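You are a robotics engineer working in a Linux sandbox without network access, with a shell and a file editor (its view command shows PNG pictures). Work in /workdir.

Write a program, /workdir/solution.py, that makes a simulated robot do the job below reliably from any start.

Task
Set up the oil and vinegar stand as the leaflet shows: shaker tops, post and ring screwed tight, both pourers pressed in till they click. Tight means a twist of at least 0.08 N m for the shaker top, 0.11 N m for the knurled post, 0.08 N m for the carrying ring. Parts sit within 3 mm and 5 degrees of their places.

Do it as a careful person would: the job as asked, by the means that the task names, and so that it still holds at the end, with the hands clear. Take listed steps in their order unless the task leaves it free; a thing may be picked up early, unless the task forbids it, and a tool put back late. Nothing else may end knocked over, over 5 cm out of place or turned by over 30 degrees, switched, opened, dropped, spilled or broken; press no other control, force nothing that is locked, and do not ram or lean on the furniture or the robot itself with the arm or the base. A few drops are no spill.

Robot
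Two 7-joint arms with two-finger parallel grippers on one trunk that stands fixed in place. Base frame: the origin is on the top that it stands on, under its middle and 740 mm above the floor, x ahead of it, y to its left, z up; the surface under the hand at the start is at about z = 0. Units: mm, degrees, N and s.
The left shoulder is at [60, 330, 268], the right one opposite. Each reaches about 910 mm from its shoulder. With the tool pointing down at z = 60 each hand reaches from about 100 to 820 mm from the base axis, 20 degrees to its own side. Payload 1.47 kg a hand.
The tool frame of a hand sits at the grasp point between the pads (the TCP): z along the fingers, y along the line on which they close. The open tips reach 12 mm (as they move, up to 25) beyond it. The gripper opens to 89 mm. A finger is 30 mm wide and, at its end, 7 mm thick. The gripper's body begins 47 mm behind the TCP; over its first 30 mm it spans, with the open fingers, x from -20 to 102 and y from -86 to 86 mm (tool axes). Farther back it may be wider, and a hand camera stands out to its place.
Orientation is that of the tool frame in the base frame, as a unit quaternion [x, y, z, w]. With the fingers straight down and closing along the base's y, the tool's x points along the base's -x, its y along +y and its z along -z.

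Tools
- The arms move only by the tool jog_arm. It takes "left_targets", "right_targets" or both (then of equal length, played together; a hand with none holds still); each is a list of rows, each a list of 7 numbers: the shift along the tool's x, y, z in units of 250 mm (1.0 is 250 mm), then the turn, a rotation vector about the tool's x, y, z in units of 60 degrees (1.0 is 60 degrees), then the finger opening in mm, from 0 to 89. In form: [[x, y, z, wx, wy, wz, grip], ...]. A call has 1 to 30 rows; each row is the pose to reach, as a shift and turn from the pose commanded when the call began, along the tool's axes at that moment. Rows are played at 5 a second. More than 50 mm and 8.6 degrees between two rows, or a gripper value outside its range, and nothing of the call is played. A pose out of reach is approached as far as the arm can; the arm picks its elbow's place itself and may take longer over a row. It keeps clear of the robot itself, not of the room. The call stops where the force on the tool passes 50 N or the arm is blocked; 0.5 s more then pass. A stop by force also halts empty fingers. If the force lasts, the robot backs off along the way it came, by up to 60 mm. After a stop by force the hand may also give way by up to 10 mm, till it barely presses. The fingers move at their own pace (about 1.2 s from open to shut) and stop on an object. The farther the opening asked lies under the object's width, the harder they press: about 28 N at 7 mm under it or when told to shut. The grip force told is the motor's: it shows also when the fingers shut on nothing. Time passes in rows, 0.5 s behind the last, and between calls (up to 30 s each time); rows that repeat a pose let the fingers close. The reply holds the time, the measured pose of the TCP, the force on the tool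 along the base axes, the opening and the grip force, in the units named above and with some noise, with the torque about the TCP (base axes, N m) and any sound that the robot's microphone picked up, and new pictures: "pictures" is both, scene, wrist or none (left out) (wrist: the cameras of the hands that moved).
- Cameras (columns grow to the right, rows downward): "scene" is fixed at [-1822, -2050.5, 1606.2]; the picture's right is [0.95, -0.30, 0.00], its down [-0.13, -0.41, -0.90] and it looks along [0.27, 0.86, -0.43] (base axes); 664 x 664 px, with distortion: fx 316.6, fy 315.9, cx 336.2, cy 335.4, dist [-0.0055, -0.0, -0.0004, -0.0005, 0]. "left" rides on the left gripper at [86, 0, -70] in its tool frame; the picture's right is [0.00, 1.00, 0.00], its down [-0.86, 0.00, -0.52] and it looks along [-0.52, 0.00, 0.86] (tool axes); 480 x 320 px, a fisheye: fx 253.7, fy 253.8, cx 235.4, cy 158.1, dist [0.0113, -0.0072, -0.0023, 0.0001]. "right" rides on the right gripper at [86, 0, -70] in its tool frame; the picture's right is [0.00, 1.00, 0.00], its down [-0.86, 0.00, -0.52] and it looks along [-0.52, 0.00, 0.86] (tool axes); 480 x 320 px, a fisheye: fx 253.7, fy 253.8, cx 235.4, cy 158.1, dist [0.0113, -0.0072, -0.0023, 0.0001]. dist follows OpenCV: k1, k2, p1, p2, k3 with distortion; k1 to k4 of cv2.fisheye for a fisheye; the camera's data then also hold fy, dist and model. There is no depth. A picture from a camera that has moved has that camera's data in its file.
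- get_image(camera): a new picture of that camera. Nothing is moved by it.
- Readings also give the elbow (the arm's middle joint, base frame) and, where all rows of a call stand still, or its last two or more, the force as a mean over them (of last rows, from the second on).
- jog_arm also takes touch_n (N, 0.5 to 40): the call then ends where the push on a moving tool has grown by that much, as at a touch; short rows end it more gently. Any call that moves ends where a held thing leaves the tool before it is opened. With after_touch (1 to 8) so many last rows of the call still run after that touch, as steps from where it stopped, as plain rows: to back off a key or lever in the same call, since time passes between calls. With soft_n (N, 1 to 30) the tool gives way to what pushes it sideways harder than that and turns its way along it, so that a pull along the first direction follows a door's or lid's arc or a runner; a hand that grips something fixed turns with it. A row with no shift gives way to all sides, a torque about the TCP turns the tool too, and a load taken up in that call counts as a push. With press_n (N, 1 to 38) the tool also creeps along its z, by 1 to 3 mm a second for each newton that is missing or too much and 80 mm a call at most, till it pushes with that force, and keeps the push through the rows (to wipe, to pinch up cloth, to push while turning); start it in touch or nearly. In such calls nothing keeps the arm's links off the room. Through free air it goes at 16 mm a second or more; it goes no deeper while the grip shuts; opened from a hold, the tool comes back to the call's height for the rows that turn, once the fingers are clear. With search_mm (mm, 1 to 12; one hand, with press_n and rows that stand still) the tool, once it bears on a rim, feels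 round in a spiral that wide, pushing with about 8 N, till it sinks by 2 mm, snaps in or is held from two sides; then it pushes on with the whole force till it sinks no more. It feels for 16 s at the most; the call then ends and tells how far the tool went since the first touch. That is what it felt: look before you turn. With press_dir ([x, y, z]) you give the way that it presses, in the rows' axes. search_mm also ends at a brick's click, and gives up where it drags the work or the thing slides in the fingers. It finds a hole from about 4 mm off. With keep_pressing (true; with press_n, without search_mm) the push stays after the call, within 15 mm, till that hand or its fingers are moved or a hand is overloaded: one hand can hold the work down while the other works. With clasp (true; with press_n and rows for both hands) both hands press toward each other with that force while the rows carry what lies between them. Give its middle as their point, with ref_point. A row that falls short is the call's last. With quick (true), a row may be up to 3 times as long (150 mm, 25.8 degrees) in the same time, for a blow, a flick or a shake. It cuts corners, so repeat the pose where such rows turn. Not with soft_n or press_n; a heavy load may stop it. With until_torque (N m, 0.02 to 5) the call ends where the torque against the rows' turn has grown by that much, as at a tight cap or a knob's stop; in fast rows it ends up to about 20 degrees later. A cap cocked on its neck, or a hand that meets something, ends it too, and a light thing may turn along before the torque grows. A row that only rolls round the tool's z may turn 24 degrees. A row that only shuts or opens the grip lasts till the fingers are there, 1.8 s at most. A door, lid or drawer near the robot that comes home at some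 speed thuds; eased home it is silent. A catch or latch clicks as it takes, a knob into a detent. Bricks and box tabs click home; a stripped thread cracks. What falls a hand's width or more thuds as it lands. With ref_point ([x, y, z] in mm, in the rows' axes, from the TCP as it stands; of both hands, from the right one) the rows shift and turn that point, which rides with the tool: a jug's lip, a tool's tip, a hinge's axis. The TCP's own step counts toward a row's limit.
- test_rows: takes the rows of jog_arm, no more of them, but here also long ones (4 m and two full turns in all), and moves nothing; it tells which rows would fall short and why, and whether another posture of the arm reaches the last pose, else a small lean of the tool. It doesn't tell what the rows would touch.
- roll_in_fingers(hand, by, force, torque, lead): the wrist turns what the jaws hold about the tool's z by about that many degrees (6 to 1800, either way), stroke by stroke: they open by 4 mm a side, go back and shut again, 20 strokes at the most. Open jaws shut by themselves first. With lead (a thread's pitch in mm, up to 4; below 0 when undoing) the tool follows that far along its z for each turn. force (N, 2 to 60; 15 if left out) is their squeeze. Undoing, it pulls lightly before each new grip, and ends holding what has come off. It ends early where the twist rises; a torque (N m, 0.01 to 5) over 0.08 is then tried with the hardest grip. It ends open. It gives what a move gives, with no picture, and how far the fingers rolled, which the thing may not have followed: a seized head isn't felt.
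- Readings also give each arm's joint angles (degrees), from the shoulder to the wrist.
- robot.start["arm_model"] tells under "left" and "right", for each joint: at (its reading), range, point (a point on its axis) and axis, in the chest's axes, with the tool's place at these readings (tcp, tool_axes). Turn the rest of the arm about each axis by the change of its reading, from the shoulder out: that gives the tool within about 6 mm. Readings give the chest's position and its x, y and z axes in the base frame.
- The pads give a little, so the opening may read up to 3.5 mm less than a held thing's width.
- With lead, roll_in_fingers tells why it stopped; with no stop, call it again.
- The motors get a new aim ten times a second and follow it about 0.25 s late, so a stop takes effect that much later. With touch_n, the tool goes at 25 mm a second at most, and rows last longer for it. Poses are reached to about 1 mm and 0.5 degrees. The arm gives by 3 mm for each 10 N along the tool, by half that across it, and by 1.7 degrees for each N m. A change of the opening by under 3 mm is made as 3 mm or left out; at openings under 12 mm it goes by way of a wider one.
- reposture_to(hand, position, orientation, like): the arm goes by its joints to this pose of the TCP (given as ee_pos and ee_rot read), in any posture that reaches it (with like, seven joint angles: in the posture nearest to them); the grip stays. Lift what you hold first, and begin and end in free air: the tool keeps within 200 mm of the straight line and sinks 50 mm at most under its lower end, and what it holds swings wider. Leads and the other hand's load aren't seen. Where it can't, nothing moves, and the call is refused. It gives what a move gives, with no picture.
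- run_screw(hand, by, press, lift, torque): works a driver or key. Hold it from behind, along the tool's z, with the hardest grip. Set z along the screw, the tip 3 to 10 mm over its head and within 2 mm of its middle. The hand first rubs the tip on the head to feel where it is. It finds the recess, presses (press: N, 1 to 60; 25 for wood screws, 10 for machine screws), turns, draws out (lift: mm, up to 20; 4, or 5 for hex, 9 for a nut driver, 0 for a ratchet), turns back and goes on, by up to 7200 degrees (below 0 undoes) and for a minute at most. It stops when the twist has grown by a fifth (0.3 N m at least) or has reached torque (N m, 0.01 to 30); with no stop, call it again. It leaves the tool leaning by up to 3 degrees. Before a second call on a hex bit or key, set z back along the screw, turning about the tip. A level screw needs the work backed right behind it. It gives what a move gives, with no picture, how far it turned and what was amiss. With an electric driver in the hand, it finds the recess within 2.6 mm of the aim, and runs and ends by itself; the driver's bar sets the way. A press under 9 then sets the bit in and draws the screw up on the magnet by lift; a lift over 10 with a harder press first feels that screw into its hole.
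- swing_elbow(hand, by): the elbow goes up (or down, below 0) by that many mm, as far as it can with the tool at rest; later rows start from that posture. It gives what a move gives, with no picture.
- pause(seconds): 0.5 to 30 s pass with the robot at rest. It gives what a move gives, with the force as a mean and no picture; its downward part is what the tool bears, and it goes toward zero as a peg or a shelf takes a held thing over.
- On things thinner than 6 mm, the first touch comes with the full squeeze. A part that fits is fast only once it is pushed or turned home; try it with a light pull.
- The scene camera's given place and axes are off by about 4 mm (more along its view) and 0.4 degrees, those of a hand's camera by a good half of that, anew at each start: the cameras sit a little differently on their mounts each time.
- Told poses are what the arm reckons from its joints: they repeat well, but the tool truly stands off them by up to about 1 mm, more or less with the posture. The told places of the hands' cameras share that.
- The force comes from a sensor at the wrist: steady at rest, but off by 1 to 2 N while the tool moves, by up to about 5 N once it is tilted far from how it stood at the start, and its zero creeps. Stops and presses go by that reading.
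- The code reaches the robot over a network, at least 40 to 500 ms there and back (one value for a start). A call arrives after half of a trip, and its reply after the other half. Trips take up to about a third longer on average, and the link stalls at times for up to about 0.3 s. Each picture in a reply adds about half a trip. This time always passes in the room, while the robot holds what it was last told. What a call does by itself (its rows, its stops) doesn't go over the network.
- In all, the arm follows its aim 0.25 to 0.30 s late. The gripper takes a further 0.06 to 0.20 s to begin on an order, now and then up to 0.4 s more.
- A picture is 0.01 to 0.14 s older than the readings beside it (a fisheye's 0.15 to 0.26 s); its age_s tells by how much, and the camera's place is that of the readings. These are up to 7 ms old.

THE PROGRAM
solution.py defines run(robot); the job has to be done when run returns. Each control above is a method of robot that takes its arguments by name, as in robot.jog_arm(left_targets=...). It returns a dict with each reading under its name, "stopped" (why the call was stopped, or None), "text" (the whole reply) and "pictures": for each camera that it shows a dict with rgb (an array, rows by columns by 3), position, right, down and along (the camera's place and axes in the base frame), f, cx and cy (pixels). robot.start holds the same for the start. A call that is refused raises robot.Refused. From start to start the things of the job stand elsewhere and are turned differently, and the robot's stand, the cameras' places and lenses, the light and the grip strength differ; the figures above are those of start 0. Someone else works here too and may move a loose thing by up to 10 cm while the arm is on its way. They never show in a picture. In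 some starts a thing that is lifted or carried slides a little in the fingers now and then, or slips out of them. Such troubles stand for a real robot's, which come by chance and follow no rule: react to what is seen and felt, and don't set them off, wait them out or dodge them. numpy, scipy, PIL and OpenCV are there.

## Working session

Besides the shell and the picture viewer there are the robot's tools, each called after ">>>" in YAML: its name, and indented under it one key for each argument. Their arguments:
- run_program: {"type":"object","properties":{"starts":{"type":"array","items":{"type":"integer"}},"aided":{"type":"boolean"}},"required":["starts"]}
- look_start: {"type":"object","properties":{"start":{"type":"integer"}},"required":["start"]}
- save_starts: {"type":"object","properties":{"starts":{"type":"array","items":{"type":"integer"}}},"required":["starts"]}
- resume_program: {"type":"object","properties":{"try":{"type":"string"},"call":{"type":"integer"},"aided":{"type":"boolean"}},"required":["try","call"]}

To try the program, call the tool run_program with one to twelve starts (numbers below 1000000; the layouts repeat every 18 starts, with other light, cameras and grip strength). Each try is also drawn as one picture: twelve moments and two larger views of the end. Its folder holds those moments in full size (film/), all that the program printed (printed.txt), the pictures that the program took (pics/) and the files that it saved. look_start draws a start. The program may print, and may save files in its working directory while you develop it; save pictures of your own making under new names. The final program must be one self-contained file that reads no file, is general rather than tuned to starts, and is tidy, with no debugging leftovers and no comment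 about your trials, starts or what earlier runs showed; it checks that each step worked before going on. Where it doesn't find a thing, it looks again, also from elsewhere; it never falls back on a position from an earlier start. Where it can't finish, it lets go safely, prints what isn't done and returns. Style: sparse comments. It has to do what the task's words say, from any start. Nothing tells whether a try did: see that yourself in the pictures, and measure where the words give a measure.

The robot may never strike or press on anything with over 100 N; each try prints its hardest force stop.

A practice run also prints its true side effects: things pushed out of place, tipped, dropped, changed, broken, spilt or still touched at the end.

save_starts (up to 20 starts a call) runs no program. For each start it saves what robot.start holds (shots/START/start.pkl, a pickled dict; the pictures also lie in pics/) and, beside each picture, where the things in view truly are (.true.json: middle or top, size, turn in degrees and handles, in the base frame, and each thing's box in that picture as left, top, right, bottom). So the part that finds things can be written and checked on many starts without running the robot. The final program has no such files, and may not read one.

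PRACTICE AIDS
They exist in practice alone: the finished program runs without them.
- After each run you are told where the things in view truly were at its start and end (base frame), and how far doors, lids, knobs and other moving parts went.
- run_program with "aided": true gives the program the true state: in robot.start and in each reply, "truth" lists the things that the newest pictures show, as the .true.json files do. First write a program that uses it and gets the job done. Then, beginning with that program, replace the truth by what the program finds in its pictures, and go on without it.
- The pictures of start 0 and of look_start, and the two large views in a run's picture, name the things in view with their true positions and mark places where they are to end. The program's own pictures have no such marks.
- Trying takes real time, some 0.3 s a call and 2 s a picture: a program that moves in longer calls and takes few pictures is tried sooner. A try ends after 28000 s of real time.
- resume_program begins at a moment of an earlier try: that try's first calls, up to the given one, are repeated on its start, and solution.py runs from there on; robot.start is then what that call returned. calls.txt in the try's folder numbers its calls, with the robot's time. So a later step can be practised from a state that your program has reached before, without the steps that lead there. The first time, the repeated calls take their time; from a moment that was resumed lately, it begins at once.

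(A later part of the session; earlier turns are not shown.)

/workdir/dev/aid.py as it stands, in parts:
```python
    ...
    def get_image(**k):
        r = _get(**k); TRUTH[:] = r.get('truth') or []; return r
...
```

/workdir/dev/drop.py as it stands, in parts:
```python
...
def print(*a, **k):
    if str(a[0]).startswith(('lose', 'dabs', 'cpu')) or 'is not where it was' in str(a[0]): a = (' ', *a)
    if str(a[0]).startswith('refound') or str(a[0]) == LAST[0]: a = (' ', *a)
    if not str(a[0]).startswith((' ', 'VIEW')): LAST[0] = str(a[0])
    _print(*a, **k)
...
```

View /tmp/m1.png

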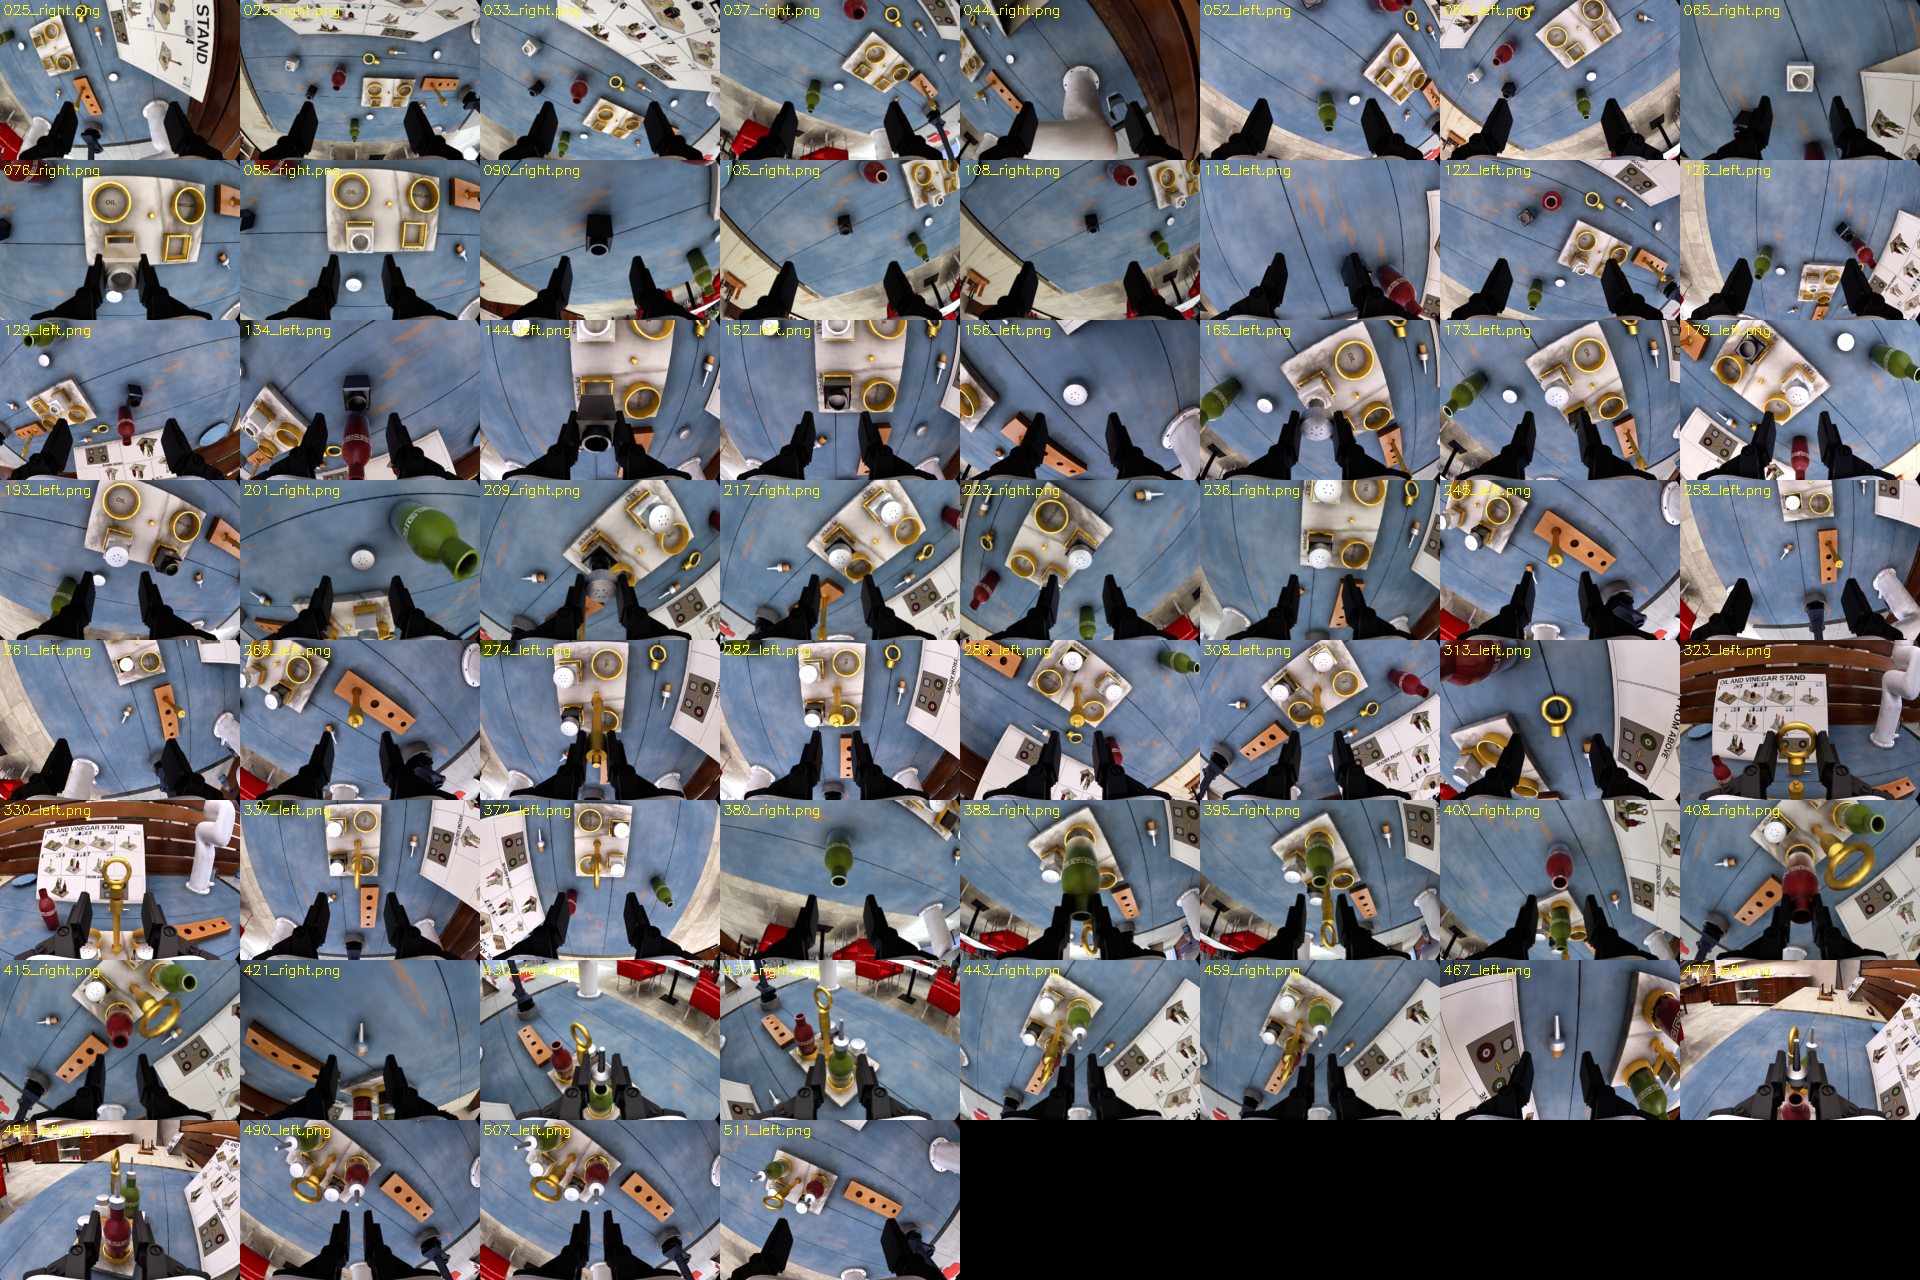

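View /tmp/m.png

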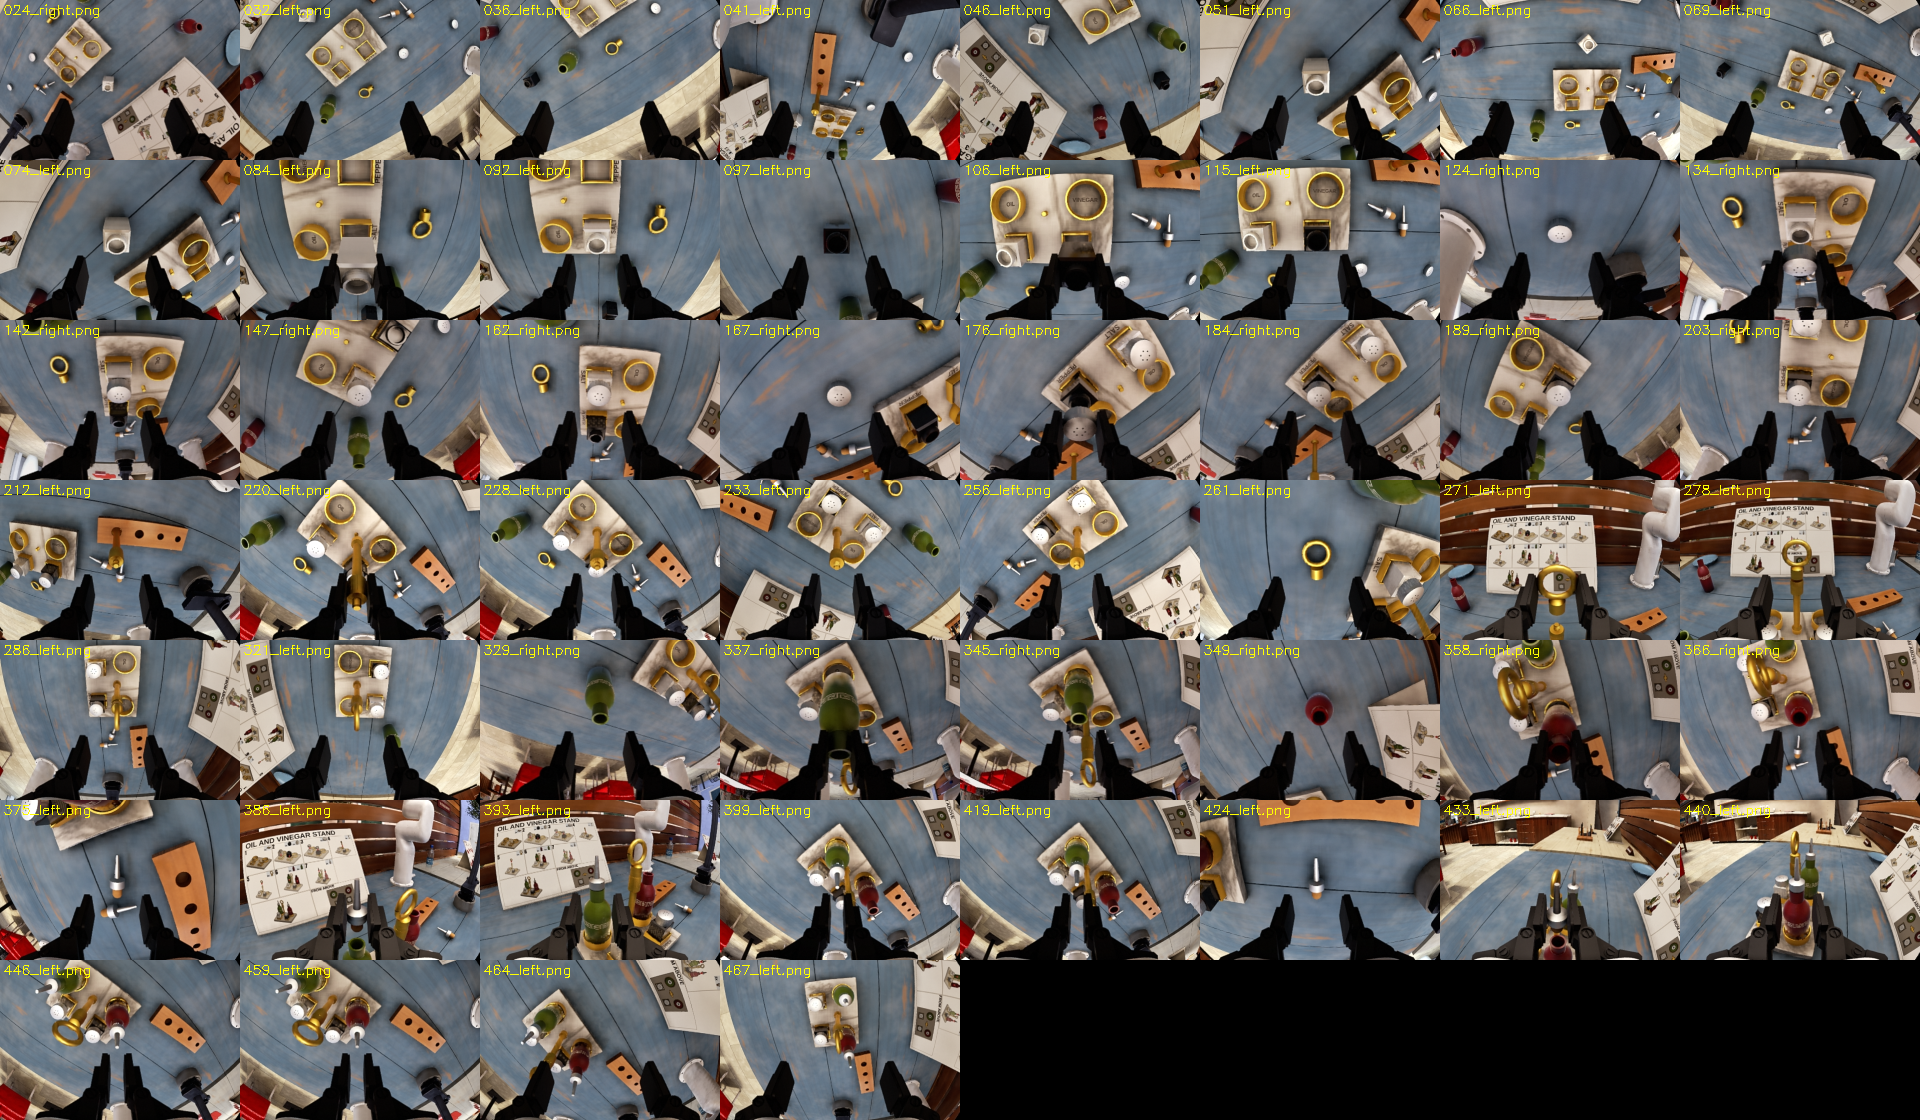

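```bash
cd /workdir && cat dev/aid.py | head -80; sed -n 1,200p src/f_cell.py
```

```text
# ======== dev aid
import pickle, time, traceback
np.set_printoptions(precision=1, suppress=True, linewidth=250)
import builtins
LOG = open('log.txt', 'w')
def print(*a, **k):
    builtins.print(*a, file=LOG, flush=True)
    if not str(a[0]).startswith((' ', 'VIEW', 'screwed')): builtins.print(NV[0], *[str(x)[-700:] for x in a])
FITS = []; TRUTH = []; NV = [0]; T0 = time.process_time()
_call = Arm.call
NC = [0]; CAP = 900
def call(self, tool, **o):
    NC[0] += 1
    if NC[0] > CAP: raise RuntimeError('call cap')
    try: r = _call(self, tool, **o)
    except Trouble: print('  REFUSED', tool, np.round(self.joints), np.round(o.get('like', [])), np.round(o.get('position', []))); raise
    extra = {k: v for k, v in r.items() if not k.startswith(('left_', 'right_', 'chest', 'stopped', 'left joints', 'right joints')) and k not in ('text', 'pictures', 'truth', 'clock')}
    if tool != 'pause':
        rows = o.get(self.side + '_targets', [])
        print(f"  {r['clock']:.0f} {self.side[0]} {tool[:3]}{len(rows) or ''}", {k: v for k, v in o.items() if k in ('touch_n', 'until_torque', 'search_mm')} or '', self.pose[:3, 3], 'q', np.round(self.joints).astype(int), 'w', self.width, 'F', self.read('wrist_force'), 'Tz %.2f' % self.read('wrist_torque')[2], (r['stopped'] or '').replace('stopped in ', '')[:75], extra or '')
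    return r
Arm.call = call
_take = Sight.take_in
def take_in(self, arm, p):
    v = _take(self, arm, p); v.truth = list(TRUTH); v.n = NV[0]
    import sys
    if sys._getframe(1).f_code.co_name != 'look': return v
    NV[0] += 1; v.n = NV[0]; why = sys._getframe(2).f_code.co_name; why = sys._getframe(3).f_code.co_name if why == 'look_round' else why
    print('VIEW', v.n, why, arm.side, 'cpu %.0f' % (time.process_time() - T0))
    pickle.dump(dict(picture={**p, 'rgb': cv2.imencode('.png', p['rgb'])[1]}, pose=v.pose, tcp=arm.pose, side=arm.side, why=why, truth=v.truth, width=arm.width,
                     blockers=[(b.name, b.solids, b.pose) for b in v.blockers], things=[(t.name, t.pose, getattr(t.host, 'name', getattr(t.host, 'side', None))) for t in self.cell.things]), open(f'v{v.n:03d}.pkl', 'wb'))
    return v
Sight.take_in = take_in
def vs_truth(thing, truth):
    ts = [t for t in truth if thing.name in t['name']]
    if not ts: return ''
    t = min(ts, key=lambda t: length(t['centre'] - thing.middle)); return f"truth {t['centre']} {t['yaw']} {t['tilt']} err {thing.middle - t['centre'] if thing.name != 'leaflet' else (thing.pose - true_pose(t))[:3, 3]}"
_verify = Sight.verify
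def verify(self, *a):
    QUIET[0] = True; r = _verify(self, *a); QUIET[0] = False; return r
Sight.verify = verify
_adopt = Sight.adopt
def adopt(self, thing, support, pose):
    r = _adopt(self, thing, support, pose)
    if r:
        msg = vs_truth(thing, [t for e in self.evidence[::-1] for t in e.view.truth]); u = round(support, 2)
        print('refound' if thing.handled else '  found', thing.name, len(self.evidence), u, thing.middle, np.round(angle_between(thing.pose[:3, 2], UP)), msg)
        ts = [length(t['centre'] - thing.middle) for e in self.evidence for t in e.view.truth if thing.name in t['name']]
        if ts and min(ts) > (40 if thing.name == 'leaflet' else 8) and thing.name != 'plinth': print('BAD FIND', thing.name, u, thing.middle, msg)
    return r
Sight.adopt = adopt
_lower = Job.lower
def lower(self, arm, seat, *a):
    h = _lower(self, arm, seat, *a); print('  dab', arm.load.name, 'h %.1f' % h, 'fit %.1f' % (arm.load.pose - seat)[2, 3]); DAB[0] += 1; return h
Job.lower = lower
DAB = [0]
_dab = Job.dab_in
def dab_in(self, arm, *a):
    DAB[0] = 0
    try: _dab(self, arm, *a)
    finally:
        if DAB[0] > 1: print('dabs', arm.load.name, DAB[0])
Job.dab_in = dab_in
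_lose = Sight.lose
def lose(self, thing):
    import sys
    print('lose', thing.name, 'in', sys._getframe(1).f_code.co_name, thing.middle, vs_truth(thing, TRUTH)); return _lose(self, thing)
Sight.lose = lose
_screw = Job.screw
def screw(self, part):
    try: _screw(self, part)
    finally: print('screwed', part.name, part.turned)
Job.screw = screw
_fit = fit
def fit(thing, views, sigma, pivot=None, others=()):
    if thing.name != 'fingers' and not QUIET[0]:
        FITS.append(dict(view=views[-1].n, name=thing.name, solids=thing.solids, before=thing.pose, sigma=sigma, pivot=pivot, others=[(o.name, o.pose) for o in others], held=isinstance(thing.host, Arm))); pickle.dump(FITS, open('fits.pkl', 'wb'))
    before = thing.pose; u = _fit(thing, views, sigma, pivot, others); d = thing.pose @ inv(before)
# ---------------------------------------------------------------- getting about

HOVER, RISE, DRAG, APART, AWAY = 60, 25, 30, 128, 170
Plan = namedtuple('Plan', 'cost arm pose joints opening hold')


def cheapest(plans):
    return min((plan for plan in plans if plan.cost < 70), key=lambda plan: plan.cost, default=None)


class Cell:
    """The arms, what stands round them, and the ways between. While things are missing, the hands keep above a floor
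    as high as these."""

    def __init__(self, robot):
        self.readings = dict(robot.start)
        self.arms = [Arm(robot, side, self.readings) for side in HANDS]
        feet = [drum(r, 0, z, WHITE, arm.base[0] + x, arm.base[1])
                for arm in self.arms for x, r, z in ((0, 67, 18), (0, 52, 215), (-80, 26, 70))]
        self.trunk = Thing('trunk', MAST + feet, at())
        self.things, self.last_places = [], []
        self.floor = self.doubt = 0
        self.table = None
        self.walls = np.array([[0, 1, 0, 480], [0, -1, 0, 480], [-.707, .707, 0, 580], [-.707, -.707, 0, 580]])

    def found(self):
        return [thing for thing in self.things if thing.pose is not None]

    def on_table(self, points, margin=0, front=FRONT):
        if self.table is None:
            return length(points - [300, 0, 0]) < 400 - margin
        x, y, _ = np.moveaxis(apply(inv(self.table), points), -1, 0)
        return np.min([640 - np.abs(x), y - front, WALL - y, points[..., 0] + 130], 0) > margin

    def assembly(self, base):
        """The base and all that rides on it as one thing, and the found things that are no part of that."""
        places = {thing: place for thing in self.things if (place := thing.place_on(base)) is not None}
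        whole = base
        if len(places) > 1:
            whole = Thing(base.name, np.vstack([t.solids + np.r_[p[:3, 3], [0] * 6] for t, p in places.items()]), base.pose)
        return whole, [thing for thing in self.found() if thing not in places]

    def ground(self, without):
        return Ground([self.trunk, *(thing for thing in self.assembly(without)[1] if not isinstance(thing.host, Arm))])

    def other(self, arm):
        return self.arms[arm is self.arms[0]]

    def gaps(self, arm, q, opening, load=None, other=None):
        """The free space round the arm, and round what it holds, for each row of joint angles."""
        centres, radii = arm.balls(q, opening, load)
        d = np.minimum((centres @ self.walls[:, :3].T + self.walls[:, 3]).min(-1), centres[..., 2] - self.floor)
        d += 8 * ((radii < 4) & (d > 4))
        for thing in [self.trunk, *self.found(), *self.last_places]:
            if thing is not arm.load:
                d = np.minimum(d, thing.distance(centres))
        theirs = self.other(arm).links((self.other(arm).joints if other is None else other)[None])
        axis = np.vstack([theirs[1][0, :-2], self.other(arm).points[1], apply(theirs[0], UP * [[0], [-90], [-170]])[0]])
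        d = np.minimum(d, cdist(centres.reshape(-1, 3), axis).min(1).reshape(d.shape) - APART)
        return (d - radii * np.where(radii > 15, 1.12, 1)).min(1)

    def set_table(self, plinth):
        """Takes the table to lie in line with the stand, with the wall behind, and finds each arm a rest out of the way."""
        self.table, inward = plinth, -plinth[:3, 1]
        self.walls = np.r_[inward, WALL - inward @ plinth[:3, 3]][None]
        q = np.array([[q1, *fold] for q1 in range(-90, 31, 10) for fold in (FOLDED[1:], (-14, 0, 88, 0, 106, 0))], float)
        for arm in self.arms:
            merit = np.minimum(length(arm.forward(q)[0][:, :2, 3] - plinth[:2, 3]), 520) - np.abs(q[:, 0]) + 2 * q[:, 1]
            arm.parked = q[np.argmax(merit + 20 * np.minimum(self.gaps(arm, q, OPEN, other=FOLDED), 35))]

    def route(self, arm, goal):
        """Joint waypoints to the goal, from a roadmap whose edges are checked only when a shortest way uses them."""
        ends, load = np.array([arm.joints, goal]), arm.load_balls()
        poses = arm.forward(ends)[0]
        tight = self.gaps(arm, ends, arm.width, load) - 1
        shifts = [at(z=z) @ poses @ at(z=-back) for z, back in ((40, 0), (90, 0), (150, 0), (240, 0), (0, 70), (90, 70))]
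        near, ok = arm.solve(np.array(shifts), np.tile(ends, (len(shifts), 1)))
        near = near[ok]

        def clear(q):
            away = np.abs(q[:, None] - ends).max(-1)
            ok = self.gaps(arm, q, arm.width, load) >= np.minimum((tight + margin / 35 * away).min(1), margin)
            return ok & (arm.spill_angle(q) < arm.spill_angle(ends).max() + 20)

        def free(a, b):
            q = np.linspace(a, b, int(np.abs(b - a).max() / 1.5) + 2)
            between_ends = np.abs(q[:, None] - ends).max(-1).min(1) > 15
            return not arm.shuns(q[between_ends]).any() and clear(q[1::7]).all() and clear(q).all()

        for spread, margin in ((12, 22), (30, 22), (20, 14), (50, 14), (20, 7), (50, 7)):
            mixed = ends[0] + RNG.uniform(-.3, 1.3, (120, 1)).clip(0, 1) * (ends[1] - ends[0])
            mixed += spread * RNG.normal([0, -.5, 0, -.3, 0, 0, 0], [1, 1, 0, 1, 1, 1, 1], (120, 7))
            extra = np.vstack([near, arm.levelled(mixed[arm.allows(mixed)])])
            nodes = np.vstack([ends, extra[clear(extra) & ~arm.shuns(extra)]])
            hands = arm.forward(nodes)[0][:, :3, 3]
            cost = cdist(nodes, nodes, 'chebyshev') + cdist(hands, hands) / 5 + 20
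            checked = set()
            for _ in range(400):
                total, after = dijkstra(cost, indices=1, return_predecessors=True)
                if np.isinf(total[0]):
                    break
                path = [0]
                while path[-1] != 1:
                    path.append(after[path[-1]])
                for i, j in zip(path, path[1:]):
                    if (i, j) not in checked and not free(nodes[i], nodes[j]):
                        cost[i, j] = cost[j, i] = 0
                        break
                    checked.add((i, j))
                else:
                    return nodes[path]
        arm.failed = np.vstack([arm.failed, goal])
        raise Trouble(f'no free way for the {arm.side} arm')

    def travel(self, arm, goal):
        path = self.route(arm, goal)
        for a, b in zip(path, path[1:]):
            for parts in range(1, 9):
                q = np.linspace(a, b, 2 * parts + 1)
                hands = arm.forward(q)[0][:, :3, 3]
                if length(hands[1::2] - (hands[:-1:2] + hands[2::2]) / 2).max() < 35 and np.abs(q[2] - q[0]).max() < 150:
                    break
            for stop in q[2::2] if np.abs(b - a).max() > .5 else ():
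                arm.repose(stop)

    def rise(self, arm):
        """Lifts the hand straight up above the floor; where it cannot get so high, the floor is lowered to it."""
        poses = at(z=np.arange(0, 260, 20)) @ arm.aim
        q, ok = arm.solve(poses, arm.joints)
        gaps = self.gaps(arm, q, arm.width, arm.load_balls()).clip(max=10)
        steps = np.argmin(np.r_[(np.diff(gaps) > 1) & ok[1:], False])
        self.floor = np.clip(self.floor + gaps[steps], 0, self.floor)
        if steps:
            arm.straight(poses[steps])

    def take_turn(self, arm, goal):
        """Brings the arm to the goal, once the other one is out of the way."""
        other = self.other(arm)
        if other.load is None and np.abs(other.joints - other.parked).max() > 5:
            self.travel(other, other.parked)
        self.travel(arm, goal)

    def rate(self, arm, poses, starts, opening):
        """Joint angles at the starts, and the cost of the straight ways from there to the poses."""
        q, ok = arm.solve(poses)
        begin = q.copy()
        begin[ok], reached = arm.solve(starts[ok], q[ok])
        ok[ok] = reached & (np.abs(begin - q)[ok].max(1) < 40)
        cost = np.full(len(q), np.inf)
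        if ok.any():
            gaps = [self.gaps(arm, (q + k * (begin - q))[ok], opening, other=self.other(arm).parked) for k in (0, .3, .6, 1)]
            gap = np.minimum(np.min(gaps, 0), gaps[-1] - 4)
            slack = np.minimum(q[ok] - arm.limits[:, 0], arm.limits[:, 1] - q[ok]).min(1).clip(0, q[ok, 3] - 20)
            cost[ok] = np.where(gap > 1, 60 / np.maximum(gap, 1), np.inf) + 20 / (slack + 2)
        cost[arm.shuns(begin) | arm.shuns(q)] += 20
        return begin, cost + np.abs(begin - arm.joints).max(1) / 80 + self.doubt * RNG.random(len(q))

    def pick_options(self, arm, part, hold, ground):
        """For each pitch, the best way to take the part, with the finger tips kept off the ground."""
        slides, last_resort = [0] if hold is part.holds[0] else [0, -5, 5, -10, 10], 8 * (hold.width > 50)
        tip = tip_reach(hold.width)
        pitch, slide, roll = (a.reshape(-1, len(part.rolls)) for a in np.meshgrid(hold.pitches, slides, part.rolls))
        poses = part.pose @ hold.spot @ pointing_down(roll, pitch)
        poses = poses @ at(x=slide + hold.shift * np.sin(np.radians(pitch)), z=hold.depth - tip)
        corners = np.array([[x, y * (hold.width / 2 + 7), tip] for x in (-15, 15) for y in (-1, 1)])
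        back = (1.5 + ground.depth(apply(poses, corners)).max(-1)).clip(0) / np.maximum(-poses[..., 2, 2], .1)
        poses, ok = poses @ at(z=-back), (back < hold.depth - 2.2) & (poses[..., 2, 2] < .1)
        best = {}
        for spare, extra in ((26, 0), (11, 4)):
            q, cost = np.zeros(ok.shape + (7,)), np.full(ok.shape, np.inf)
            q[ok], cost[ok] = self.rate(arm, poses[ok], poses[ok] @ at(z=-HOVER), hold.width + spare)
            cost += extra + last_resort + np.abs(slide) / 3 + angle_between(poses[..., :3, 2], -UP) / 8
            for i, j in enumerate(cost.argmin(1)):
                if cost[i, j] < (best[i].cost if i in best else np.inf):
                    best[i] = Plan(cost[i, j], arm, poses[i, j], q[i, j], hold.width + spare, hold)
        return list(best.values())

    def plan_place(self, arm, part, seats, held, hold):
        """The best of the seats for a part that the tool holds at the pose held, in the part's frame."""
        poses, opening = seats @ held, hold.width + 10
        q, cost = self.rate(arm, poses, at(z=part.overlap + RISE) @ poses, opening)
        ok = np.isfinite(cost)
        cost[ok] += self.rate(arm, poses[ok], poses[ok] @ at(z=-HOVER), opening)[1]
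        cost += isinstance(part, Ring) * 8 * (np.abs(seats[:, :3, 0] @ seats[0, :3, 0]) < .99)
        i = cost.argmin()
        return Plan(cost[i] / 2, arm, poses[i], q[i], opening, hold)

    def picks(self, part, holds):
        ground = self.ground(part)
        return [pick for arm in self.arms for hold in holds for pick in self.pick_options(arm, part, hold, ground)]

    def plan_pick(self, part, seats, picks=None):
        """The cheapest grasp that also serves to put the part on one of the seats."""
        picks, pose = self.picks(part, part.holds[:1]) if picks is None else picks, part.pose
        part.local = None
        costs = [self.plan_place(pick.arm, part, seats, inv(pose) @ pick.pose, pick.hold).cost for pick in picks]
        part.pose = pose
        return cheapest(pick._replace(cost=pick.cost + cost) for pick, cost in zip(picks, costs))

    def free_spots(self, part, rests, n=1500):
```

```bash
cd /workdir && sed -n 1,60p runs/081_start106/calls.txt | tr '\n' ';'; ls runs/081_start106/pics/*.png | head -12; ls runs/081_start106/film; grep -n "class Leaflet" -A22 src/*.py
```

```text
1 1.3 s jog_arm;2 2.6 s jog_arm;3 4.0 s reposture_to;4 7.0 s reposture_to;5 9.0 s reposture_to;6 10.8 s reposture_to;7 11.9 s pause;8 12.2 s get_image;9 14.0 s reposture_to;10 16.2 s reposture_to;11 18.5 s reposture_to;12 20.2 s reposture_to;13 22.0 s reposture_to;14 23.2 s pause;15 23.4 s get_image;16 27.6 s jog_arm;17 30.1 s reposture_to;18 32.4 s reposture_to;19 33.7 s pause;20 33.9 s get_image;21 38.8 s reposture_to;22 40.0 s pause;23 40.2 s get_image;24 45.1 s reposture_to;25 46.3 s pause;26 46.5 s get_image;27 52.6 s reposture_to;28 53.8 s pause;29 54.0 s get_image;30 58.2 s reposture_to;31 60.1 s reposture_to;32 62.6 s reposture_to;33 63.8 s pause;34 64.0 s get_image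;35 66.7 s jog_arm;36 68.4 s reposture_to;37 70.0 s reposture_to;38 71.5 s reposture_to;39 73.0 s reposture_to;40 74.2 s pause;41 74.4 s get_image;42 77.9 s reposture_to;43 79.1 s pause;44 79.3 s get_image;45 82.2 s jog_arm;46 84.2 s reposture_to;47 86.0 s reposture_to;48 87.8 s reposture_to;49 89.4 s reposture_to;50 90.6 s pause;51 90.9 s get_image;52 92.4 s jog_arm;53 95.1 s jog_arm;54 96.9 s jog_arm;55 98.6 s jog_arm;56 100.6 s reposture_to;57 102.4 s reposture_to;58 103.5 s reposture_to;59 104.7 s pause;60 104.9 s get_image;runs/081_start106/pics/000_left.png
runs/081_start106/pics/000_right.png
runs/081_start106/pics/000_scene.png
runs/081_start106/pics/009_left.png
runs/081_start106/pics/018_right.png
runs/081_start106/pics/025_right.png
runs/081_start106/pics/029_right.png
runs/081_start106/pics/033_right.png
runs/081_start106/pics/037_right.png
runs/081_start106/pics/044_right.png
runs/081_start106/pics/052_left.png
runs/081_start106/pics/056_left.png
00_0s.png
01_39s.png
02_64s.png
03_101s.png
04_141s.png
05_199s.png
06_246s.png
07_338s.png
08_465s.png
09_606s.png
10_672s.png
11_775s.png
src/e_parts.py:96:class Leaflet(Thing):
src/e_parts.py-97-    """A folded sheet that stands like a tent behind the stand; z runs up its front."""
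src/e_parts.py-98-    solids = [slab(-210, 210, 0, 1, 0, 305), slab(-209, 209, 2, 100, 0, 290, UNSEEN), slab(-220, 220, 0, 1, -13, -12, TABLE),
src/e_parts.py-99-              *(slab(x, x + 1, 0, 1, 5, 45, TABLE) for x in (-221, 220))]
src/e_parts.py-100-    rests = [frame([0, -95, 0], [-29.5, 0, 0])]
src/e_parts.py-101-    sharpness, front = .72, 110
src/e_parts.py-102-
src/e_parts.py-103-
src/e_parts.py-104-class Block(Thing):
src/e_parts.py-105-    solids, sharpness = [slab(-100, 100, -28, 28, 0, 20, WOOD)], .7
src/e_parts.py-106-
src/e_parts.py-107-
src/e_parts.py-108-SQUARE_SEATS = [(-45.5, -36.2), (45.5, -36.2)]
src/e_parts.py-109-ROUND_SEATS = [(-58.2, 30), (58.2, 30)]
src/e_parts.py-110-STUD = (0, 12)
src/e_parts.py-111-PLINTH = [slab(-100, 100, -70, 70, 17.8, 18.8), slab(-99, 99, -69, 69, 0, 17, UNSEEN),
src/e_parts.py-112-          drum(3.5, 19, 31.5, BRASS, *STUD),
src/e_parts.py-113-          *(square(20.2, 19, 36.2, BRASS, *xy) for xy in SQUARE_SEATS),
src/e_parts.py-114-          *(drum(26.5, 19, 40.2, BRASS, *xy) for xy in ROUND_SEATS)]
src/e_parts.py-115-MAST = [drum(52, 0, 45), drum(38, 45, 92), slab(-105, 72, -25, 25, 90, 110),
src/e_parts.py-116-        *(slab(-60 - z / 4, 42 - z / 4.5, -20, 20, z, z + 130) for z in range(110, 900, 130))]
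src/e_parts.py-117-
src/e_parts.py-118-
```

```bash
cd /workdir && cat > solution.py <<'E'
def run(robot):
    r = robot.get_image(camera='scene')
    print([(t['centre'], t['yaw']) for t in r.get('truth', []) if 'leaflet' in t['name']])
    r = robot.pause(seconds=.5)
    for s in 'left', 'right':
        print(s, r[s + '_ee_pos'], r[s + '_joint angles'], r[s + '_elbow'])
E
```

```text
(no output)
```

>>> resume_program:
  try: "081_start106"
  call: 8
  aided: true

```text
start 106: the program ran to its end; ended at 14 s after 2 calls; force stops 0; side effects: none; picture: runs/082_start106/film.png
truly, at the start (base frame, mm): salt shaker middle [804.0, -127.0, 29.0], turned 159.0 degrees; pepper shaker middle [750.0, -2.0, 29.0], turned -121.0 degrees; oil bottle middle [574.0, 184.0, 58.0], turned 34.0 degrees; vinegar bottle middle [631.0, -97.0, 58.0], turned -83.0 degrees; shaker top middle [506.0, 138.0, 9.0], turned 175.0 degrees; shaker top middle [285.0, -181.0, 9.0], turned -39.0 degrees; knurled post middle [269.0, -56.0, 75.0], turned -179.0 degrees; carrying ring middle [529.0, -140.0, 7.0], turned 77.0 degrees; pourer middle [252.0, 78.0, 11.0], turned -40.0 degrees; pourer middle [443.0, -174.0, 11.0], turned -1.0 degrees; leaflet middle [559.0, -319.0, 133.0], turned 179.0 degrees; marble plinth middle [450.0, -5.0, 20.0], turned -180.0 degrees; fittings block middle [209.0, -57.0, 10.0], turned -179.0 degrees
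truly, at the end (base frame, mm): salt shaker middle [804.0, -127.0, 29.0], turned 159.0 degrees; pepper shaker middle [750.0, -2.0, 29.0], turned -121.0 degrees; oil bottle middle [574.0, 184.0, 58.0], turned 34.0 degrees; vinegar bottle middle [631.0, -97.0, 58.0], turned -83.0 degrees; shaker top middle [506.0, 138.0, 9.0], turned 175.0 degrees; shaker top middle [285.0, -181.0, 9.0], turned -39.0 degrees; knurled post middle [269.0, -56.0, 75.0], turned -179.0 degrees; carrying ring middle [529.0, -140.0, 7.0], turned 77.0 degrees; pourer middle [252.0, 78.0, 11.0], turned -40.0 degrees; pourer middle [443.0, -174.0, 11.0], turned -1.0 degrees; leaflet middle [559.0, -319.0, 133.0], turned 179.0 degrees; marble plinth middle [450.0, -5.0, 20.0], turned -180.0 degrees; fittings block middle [209.0, -57.0, 10.0], turned -179.0 degrees
[([559.0, -319.0, 133.0], 179.0)]
left [289.9, 329.9, 401.3] [0.2, -44.9, 0.0, 124.9, -0.1, 100.1, 0.1] [-109.0, 330.9, 512.9]
right [442.4, -135.7, 340.1] [52.0, -10.5, -22.5, 108.9, -4.1, 81.0, -149.6] [72.0, -347.1, 565.2]
```

>>> resume_program:
  try: "081_start106"
  call: 20
  aided: true

```text
start 106: the program ran to its end; ended at 36 s after 2 calls; force stops 0; side effects: none; picture: runs/083_start106/film.png
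truly, at the start (base frame, mm): salt shaker middle [804.0, -127.0, 29.0], turned 159.0 degrees; pepper shaker middle [750.0, -2.0, 29.0], turned -121.0 degrees; oil bottle middle [574.0, 184.0, 58.0], turned 34.0 degrees; vinegar bottle middle [631.0, -97.0, 58.0], turned -83.0 degrees; shaker top middle [506.0, 138.0, 9.0], turned 175.0 degrees; shaker top middle [285.0, -181.0, 9.0], turned -39.0 degrees; knurled post middle [269.0, -56.0, 75.0], turned -179.0 degrees; carrying ring middle [529.0, -140.0, 7.0], turned 77.0 degrees; pourer middle [252.0, 78.0, 11.0], turned -40.0 degrees; pourer middle [443.0, -174.0, 11.0], turned -1.0 degrees; leaflet middle [559.0, -319.0, 133.0], turned 179.0 degrees; marble plinth middle [450.0, -5.0, 20.0], turned -180.0 degrees; fittings block middle [209.0, -57.0, 10.0], turned -179.0 degrees
truly, at the end (base frame, mm): salt shaker middle [804.0, -127.0, 29.0], turned 159.0 degrees; pepper shaker middle [750.0, -2.0, 29.0], turned -121.0 degrees; oil bottle middle [574.0, 184.0, 58.0], turned 34.0 degrees; vinegar bottle middle [631.0, -97.0, 58.0], turned -83.0 degrees; shaker top middle [506.0, 138.0, 9.0], turned 175.0 degrees; shaker top middle [285.0, -181.0, 9.0], turned -39.0 degrees; knurled post middle [269.0, -56.0, 75.0], turned -179.0 degrees; carrying ring middle [529.0, -140.0, 7.0], turned 77.0 degrees; pourer middle [252.0, 78.0, 11.0], turned -40.0 degrees; pourer middle [443.0, -174.0, 11.0], turned -1.0 degrees; leaflet middle [559.0, -319.0, 133.0], turned 179.0 degrees; marble plinth middle [450.0, -5.0, 20.0], turned -180.0 degrees; fittings block middle [209.0, -57.0, 10.0], turned -179.0 degrees
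[([559.0, -319.0, 133.0], 179.0)]
left [375.2, 511.3, 487.5] [-29.0, -14.2, -0.8, 88.2, -0.1, 105.9, 0.3] [41.0, 319.9, 564.9]
right [428.7, -236.4, 335.3] [13.3, -17.7, 0.4, 117.1, 1.0, 82.3, 26.5] [22.1, -339.0, 563.0]
```

```bash
cd /workdir && cat dev/load.py; sed -n 1,75p src/h_sight.py; cat runs/081_start106/pics/313_left.json
```

```text
import glob, pickle, json, time, sys, os
for _f in sorted(glob.glob('/workdir/src/*.py')): exec(compile(open(_f).read(), _f, 'exec'))
np.set_printoptions(precision=2, suppress=True, linewidth=200)
def overlay(view, things, others=(), s=4, crop=None, gamma=.7, pad=14, rot=True):
    im = (255 * (np.clip(np.exp(view.image / 130) - 30, 0, 255) / 255) ** gamma).astype(np.uint8)[..., ::-1]
    im = cv2.resize(im, None, fx=s, fy=s, interpolation=cv2.INTER_CUBIC); allp = []
    for t in things:
        P = view.visible_edges(t, [o for o in others if o is not t])
        if not len(P): continue
        uv, n, c = view.across_edges(t.pose, P, 3); off, st = nearest_edge(c); allp.append(uv)
        for p, o, k in zip(uv, off, st):
            cv2.circle(im, tuple(np.rint((p + .5) * s - .5).astype(int).tolist()), 1, (0, 255, 0) if abs(o) < 1 and k > 7 else (0, 0, 255), -1)
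    if crop and allp:
        uv = np.vstack(allp); c = (uv.min(0) + uv.max(0)) / 2; h = max((uv.max(0) - uv.min(0)) / 2) + pad
        M = np.array([[crop / (2 * h * s), 0, -(c[0] - h) * crop / (2 * h)], [0, crop / (2 * h * s), -(c[1] - h) * crop / (2 * h)]])
        im = cv2.warpAffine(im, M, (crop, crop))
    elif crop: im = cv2.resize(im, (crop, crop))
    return np.ascontiguousarray(im[::-1, ::-1]) if rot else im
def sheet(ims, cols, name='/tmp/m.png', labels=None):
    h = max(i.shape[0] for i in ims); w = max(i.shape[1] for i in ims)
    W = np.zeros((h * ((len(ims) + cols - 1) // cols), w * cols, 3), np.uint8)
    for k, i in enumerate(ims):
        W[k // cols * h:k // cols * h + i.shape[0], k % cols * w:k % cols * w + i.shape[1]] = i
        if labels: cv2.putText(W, labels[k], (k % cols * w + 3, k // cols * h + 14), 0, .45, (0, 255, 255), 1)
    cv2.imwrite(name, W)
def load_view(f):
    d = pickle.load(open(f, 'rb')); p = dict(d['picture']); p['rgb'] = cv2.imdecode(p['rgb'], 1)
    if int(f.split('runs/')[-1][:3]) <= 32: d['pose'] = d['tcp'] @ at(-.55, .3, -.8) @ inv(d['tcp']) @ d['pose']
    v = View(p, d['pose'], [Thing(n, s, P) for n, s, P in d['blockers']]); v.d = d; v.truth = d['truth']; return v
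def make(name):
    col = [c for k, c in (('pepper', BLACK), ('oil', GREEN), ('vinegar', RED), ('', WHITE)) if k in name][0]
    if 'ouzo' in name: return None
    for k, c in (('shaker top', Top), ('shaker', Shaker), ('bottle', Bottle), ('post', Post), ('ring', Ring), ('pourer', Pourer)):
        if k in name: return c(name, None, None, col)
    if 'leaflet' in name: return Leaflet(name, Leaflet.solids)
    for k, c in (('plinth', PLINTH), ('block', Block.solids)):
        if k in name: return Thing(name, c)
def believed(v):
    out = []
    for n, P, h in v.d['things']:
        if P is not None: t = make(n); t.pose = P; out.append(t)
    return out
def views(run, ns=None):
    fs = sorted(glob.glob(f'/workdir/runs/{run}/v???.pkl'))
    return [load_view(f) for f in fs if ns is None or int(f[-7:-4]) in ns]
COL = np.array([[255, 255, 255], [160, 0, 160], [0, 200, 0], [0, 0, 255], [0, 255, 255], [0, 120, 255], [110, 50, 0]])
def paint(e, things=(), s=1):
    im = (2 * e.maps.clip(0) @ COL + 60 * (e.maps == 0).all(-1, keepdims=True)).clip(0, 255).astype(np.uint8); im = cv2.resize(im, None, fx=s, fy=s)
    for t in things:
        for p, k in zip(e.view.project(apply(t.pose, t.skin)), t.skin_kinds): cv2.circle(im, tuple(np.rint(p * s).clip(-9, 9999).astype(int).tolist()), 1, (255, 255, 0) if k == TABLE else (255, 0, 255), -1)
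    return im
# ---------------------------------------------------------------- looking

SPOTS = np.mgrid[-60:900:40, -700:720:40, 0:1].reshape(3, -1).T
SEEN, CLEAR, SURE = .42, .66, .7  # shares of a thing's edges that show in the pictures
MEMORY, NEAR = 20, 450


def quality(view, points, things):
    """How well the view shows the points, from 0 to 1."""
    uv, ways = view.project(points), points - view.eye
    hidden = view.sample(view.covered(things).astype(np.float32), uv.reshape(-1, len(SPOTS), 2)).reshape(uv.shape[:-1])
    return view.inside(uv, 15) * (1 - hidden) * np.clip((720 - length(ways)) / 300, .03, 1)


def around(centre, spread):
    weights = np.exp(-(length(SPOTS - centre * [1, 1, 0]) / spread) ** 2 / 2) + 1e-9
    return weights / weights.sum()


def best_of(options):
    return max(options, key=lambda option: option[0], default=(0, None))


ANYWHERE = around(np.array([350, 0, 0]), 330)


class Sight:
    """Takes pictures and keeps the poses of the cell's things up to date."""

    def __init__(self, cell):
        self.cell = cell
        self.told = {arm: inv(arm.pose) @ told_pose(cell.readings['pictures'][arm.side]) for arm in cell.arms}
        self.mounts, self.finger_views, self.last = {}, {arm: [] for arm in cell.arms}, {}
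        self.evidence, self.prior, self.seen = [], ANYWHERE, np.zeros(len(SPOTS))
        for arm in cell.arms:
            self.take_in(arm, cell.readings['pictures'][arm.side])

    def calibrate(self, arm, picture):
        """Finds where the camera truly sits from the outline of the open fingers."""
        views, trials = self.finger_views[arm], [Thing('fingers', FINGER_ENDS, at()) for _ in range(3)]
        views.append(View(picture, self.told[arm]))
        fingers = best_of((fit(each, views, [2, 2, 3.5, .2, .2, .2], self.told[arm]), each) for each in trials)[1]
        self.mounts[arm] = inv(fingers.pose) @ self.told[arm]

    def take_in(self, arm, picture):
        if arm not in self.mounts or arm.width > OPEN - 1 and len(self.finger_views[arm]) < 5:
            self.calibrate(arm, picture)
        blockers = [Thing('hand', hand_solids(arm.width), arm.pose), self.cell.trunk]
        for each in self.cell.arms:
            centres, radii = each.balls(each.joints[None], each.width)
            solids = [drum(r, z - r, z + r, WHITE, x, y) for (x, y, z), r in zip(centres[0], radii)]
            blockers.append(Thing('arm', solids[:12] if each is arm else solids, at()))
        self.last[arm] = View(picture, arm.pose @ self.mounts[arm], blockers)
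        return self.last[arm]

    def look(self, arm):
        """Takes a picture, and gives up the loose things that it shows to be gone."""
        arm.call('pause', seconds=.5)
        view = self.take_in(arm, arm.robot.get_image(camera=arm.side)['pictures'][arm.side])
        view.evidence = Evidence(view, self.cell.found())
        for thing in view.evidence.doubtful:
            if thing.host is None and thing.pose is not None and length(thing.middle - view.eye) < NEAR:
                if self.refit(thing, view, [3, 3, 0, 0, 0, 3]) < SEEN - .1:
                    self.lose(thing)
        return view

    def lose(self, thing):
        """Gives up the thing's pose. The arms still keep off that place till it is found."""
        self.cell.last_places += [Thing(each.name, each.hull, each.pose) for each in self.cell.found()
                                  if each.place_on(thing) is not None and not isinstance(each.host, Arm)]
        self.prior = around(thing.middle, 80) + .2 * around(thing.middle, 250) + .05 * ANYWHERE
        self.evidence, self.seen, thing.last_seen = [], 0 * self.seen, thing.middle
        thing.host = thing.local = None
        return Trouble(f'the {thing.name} is not where it was')

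{"position": [612.4, -163.0, 155.6], "right": [-0.2575, -0.9662, -0.0008], "down": [-0.829, 0.2205, 0.514], "along": [-0.4965, 0.1331, -0.8578], "f": 253.7, "cx": 235.4, "cy": 158.1, "fy": 253.8, "dist": [0.0113, -0.0072, -0.0023, 0.0001], "model": "fisheye", "age_s": 0.21}
```

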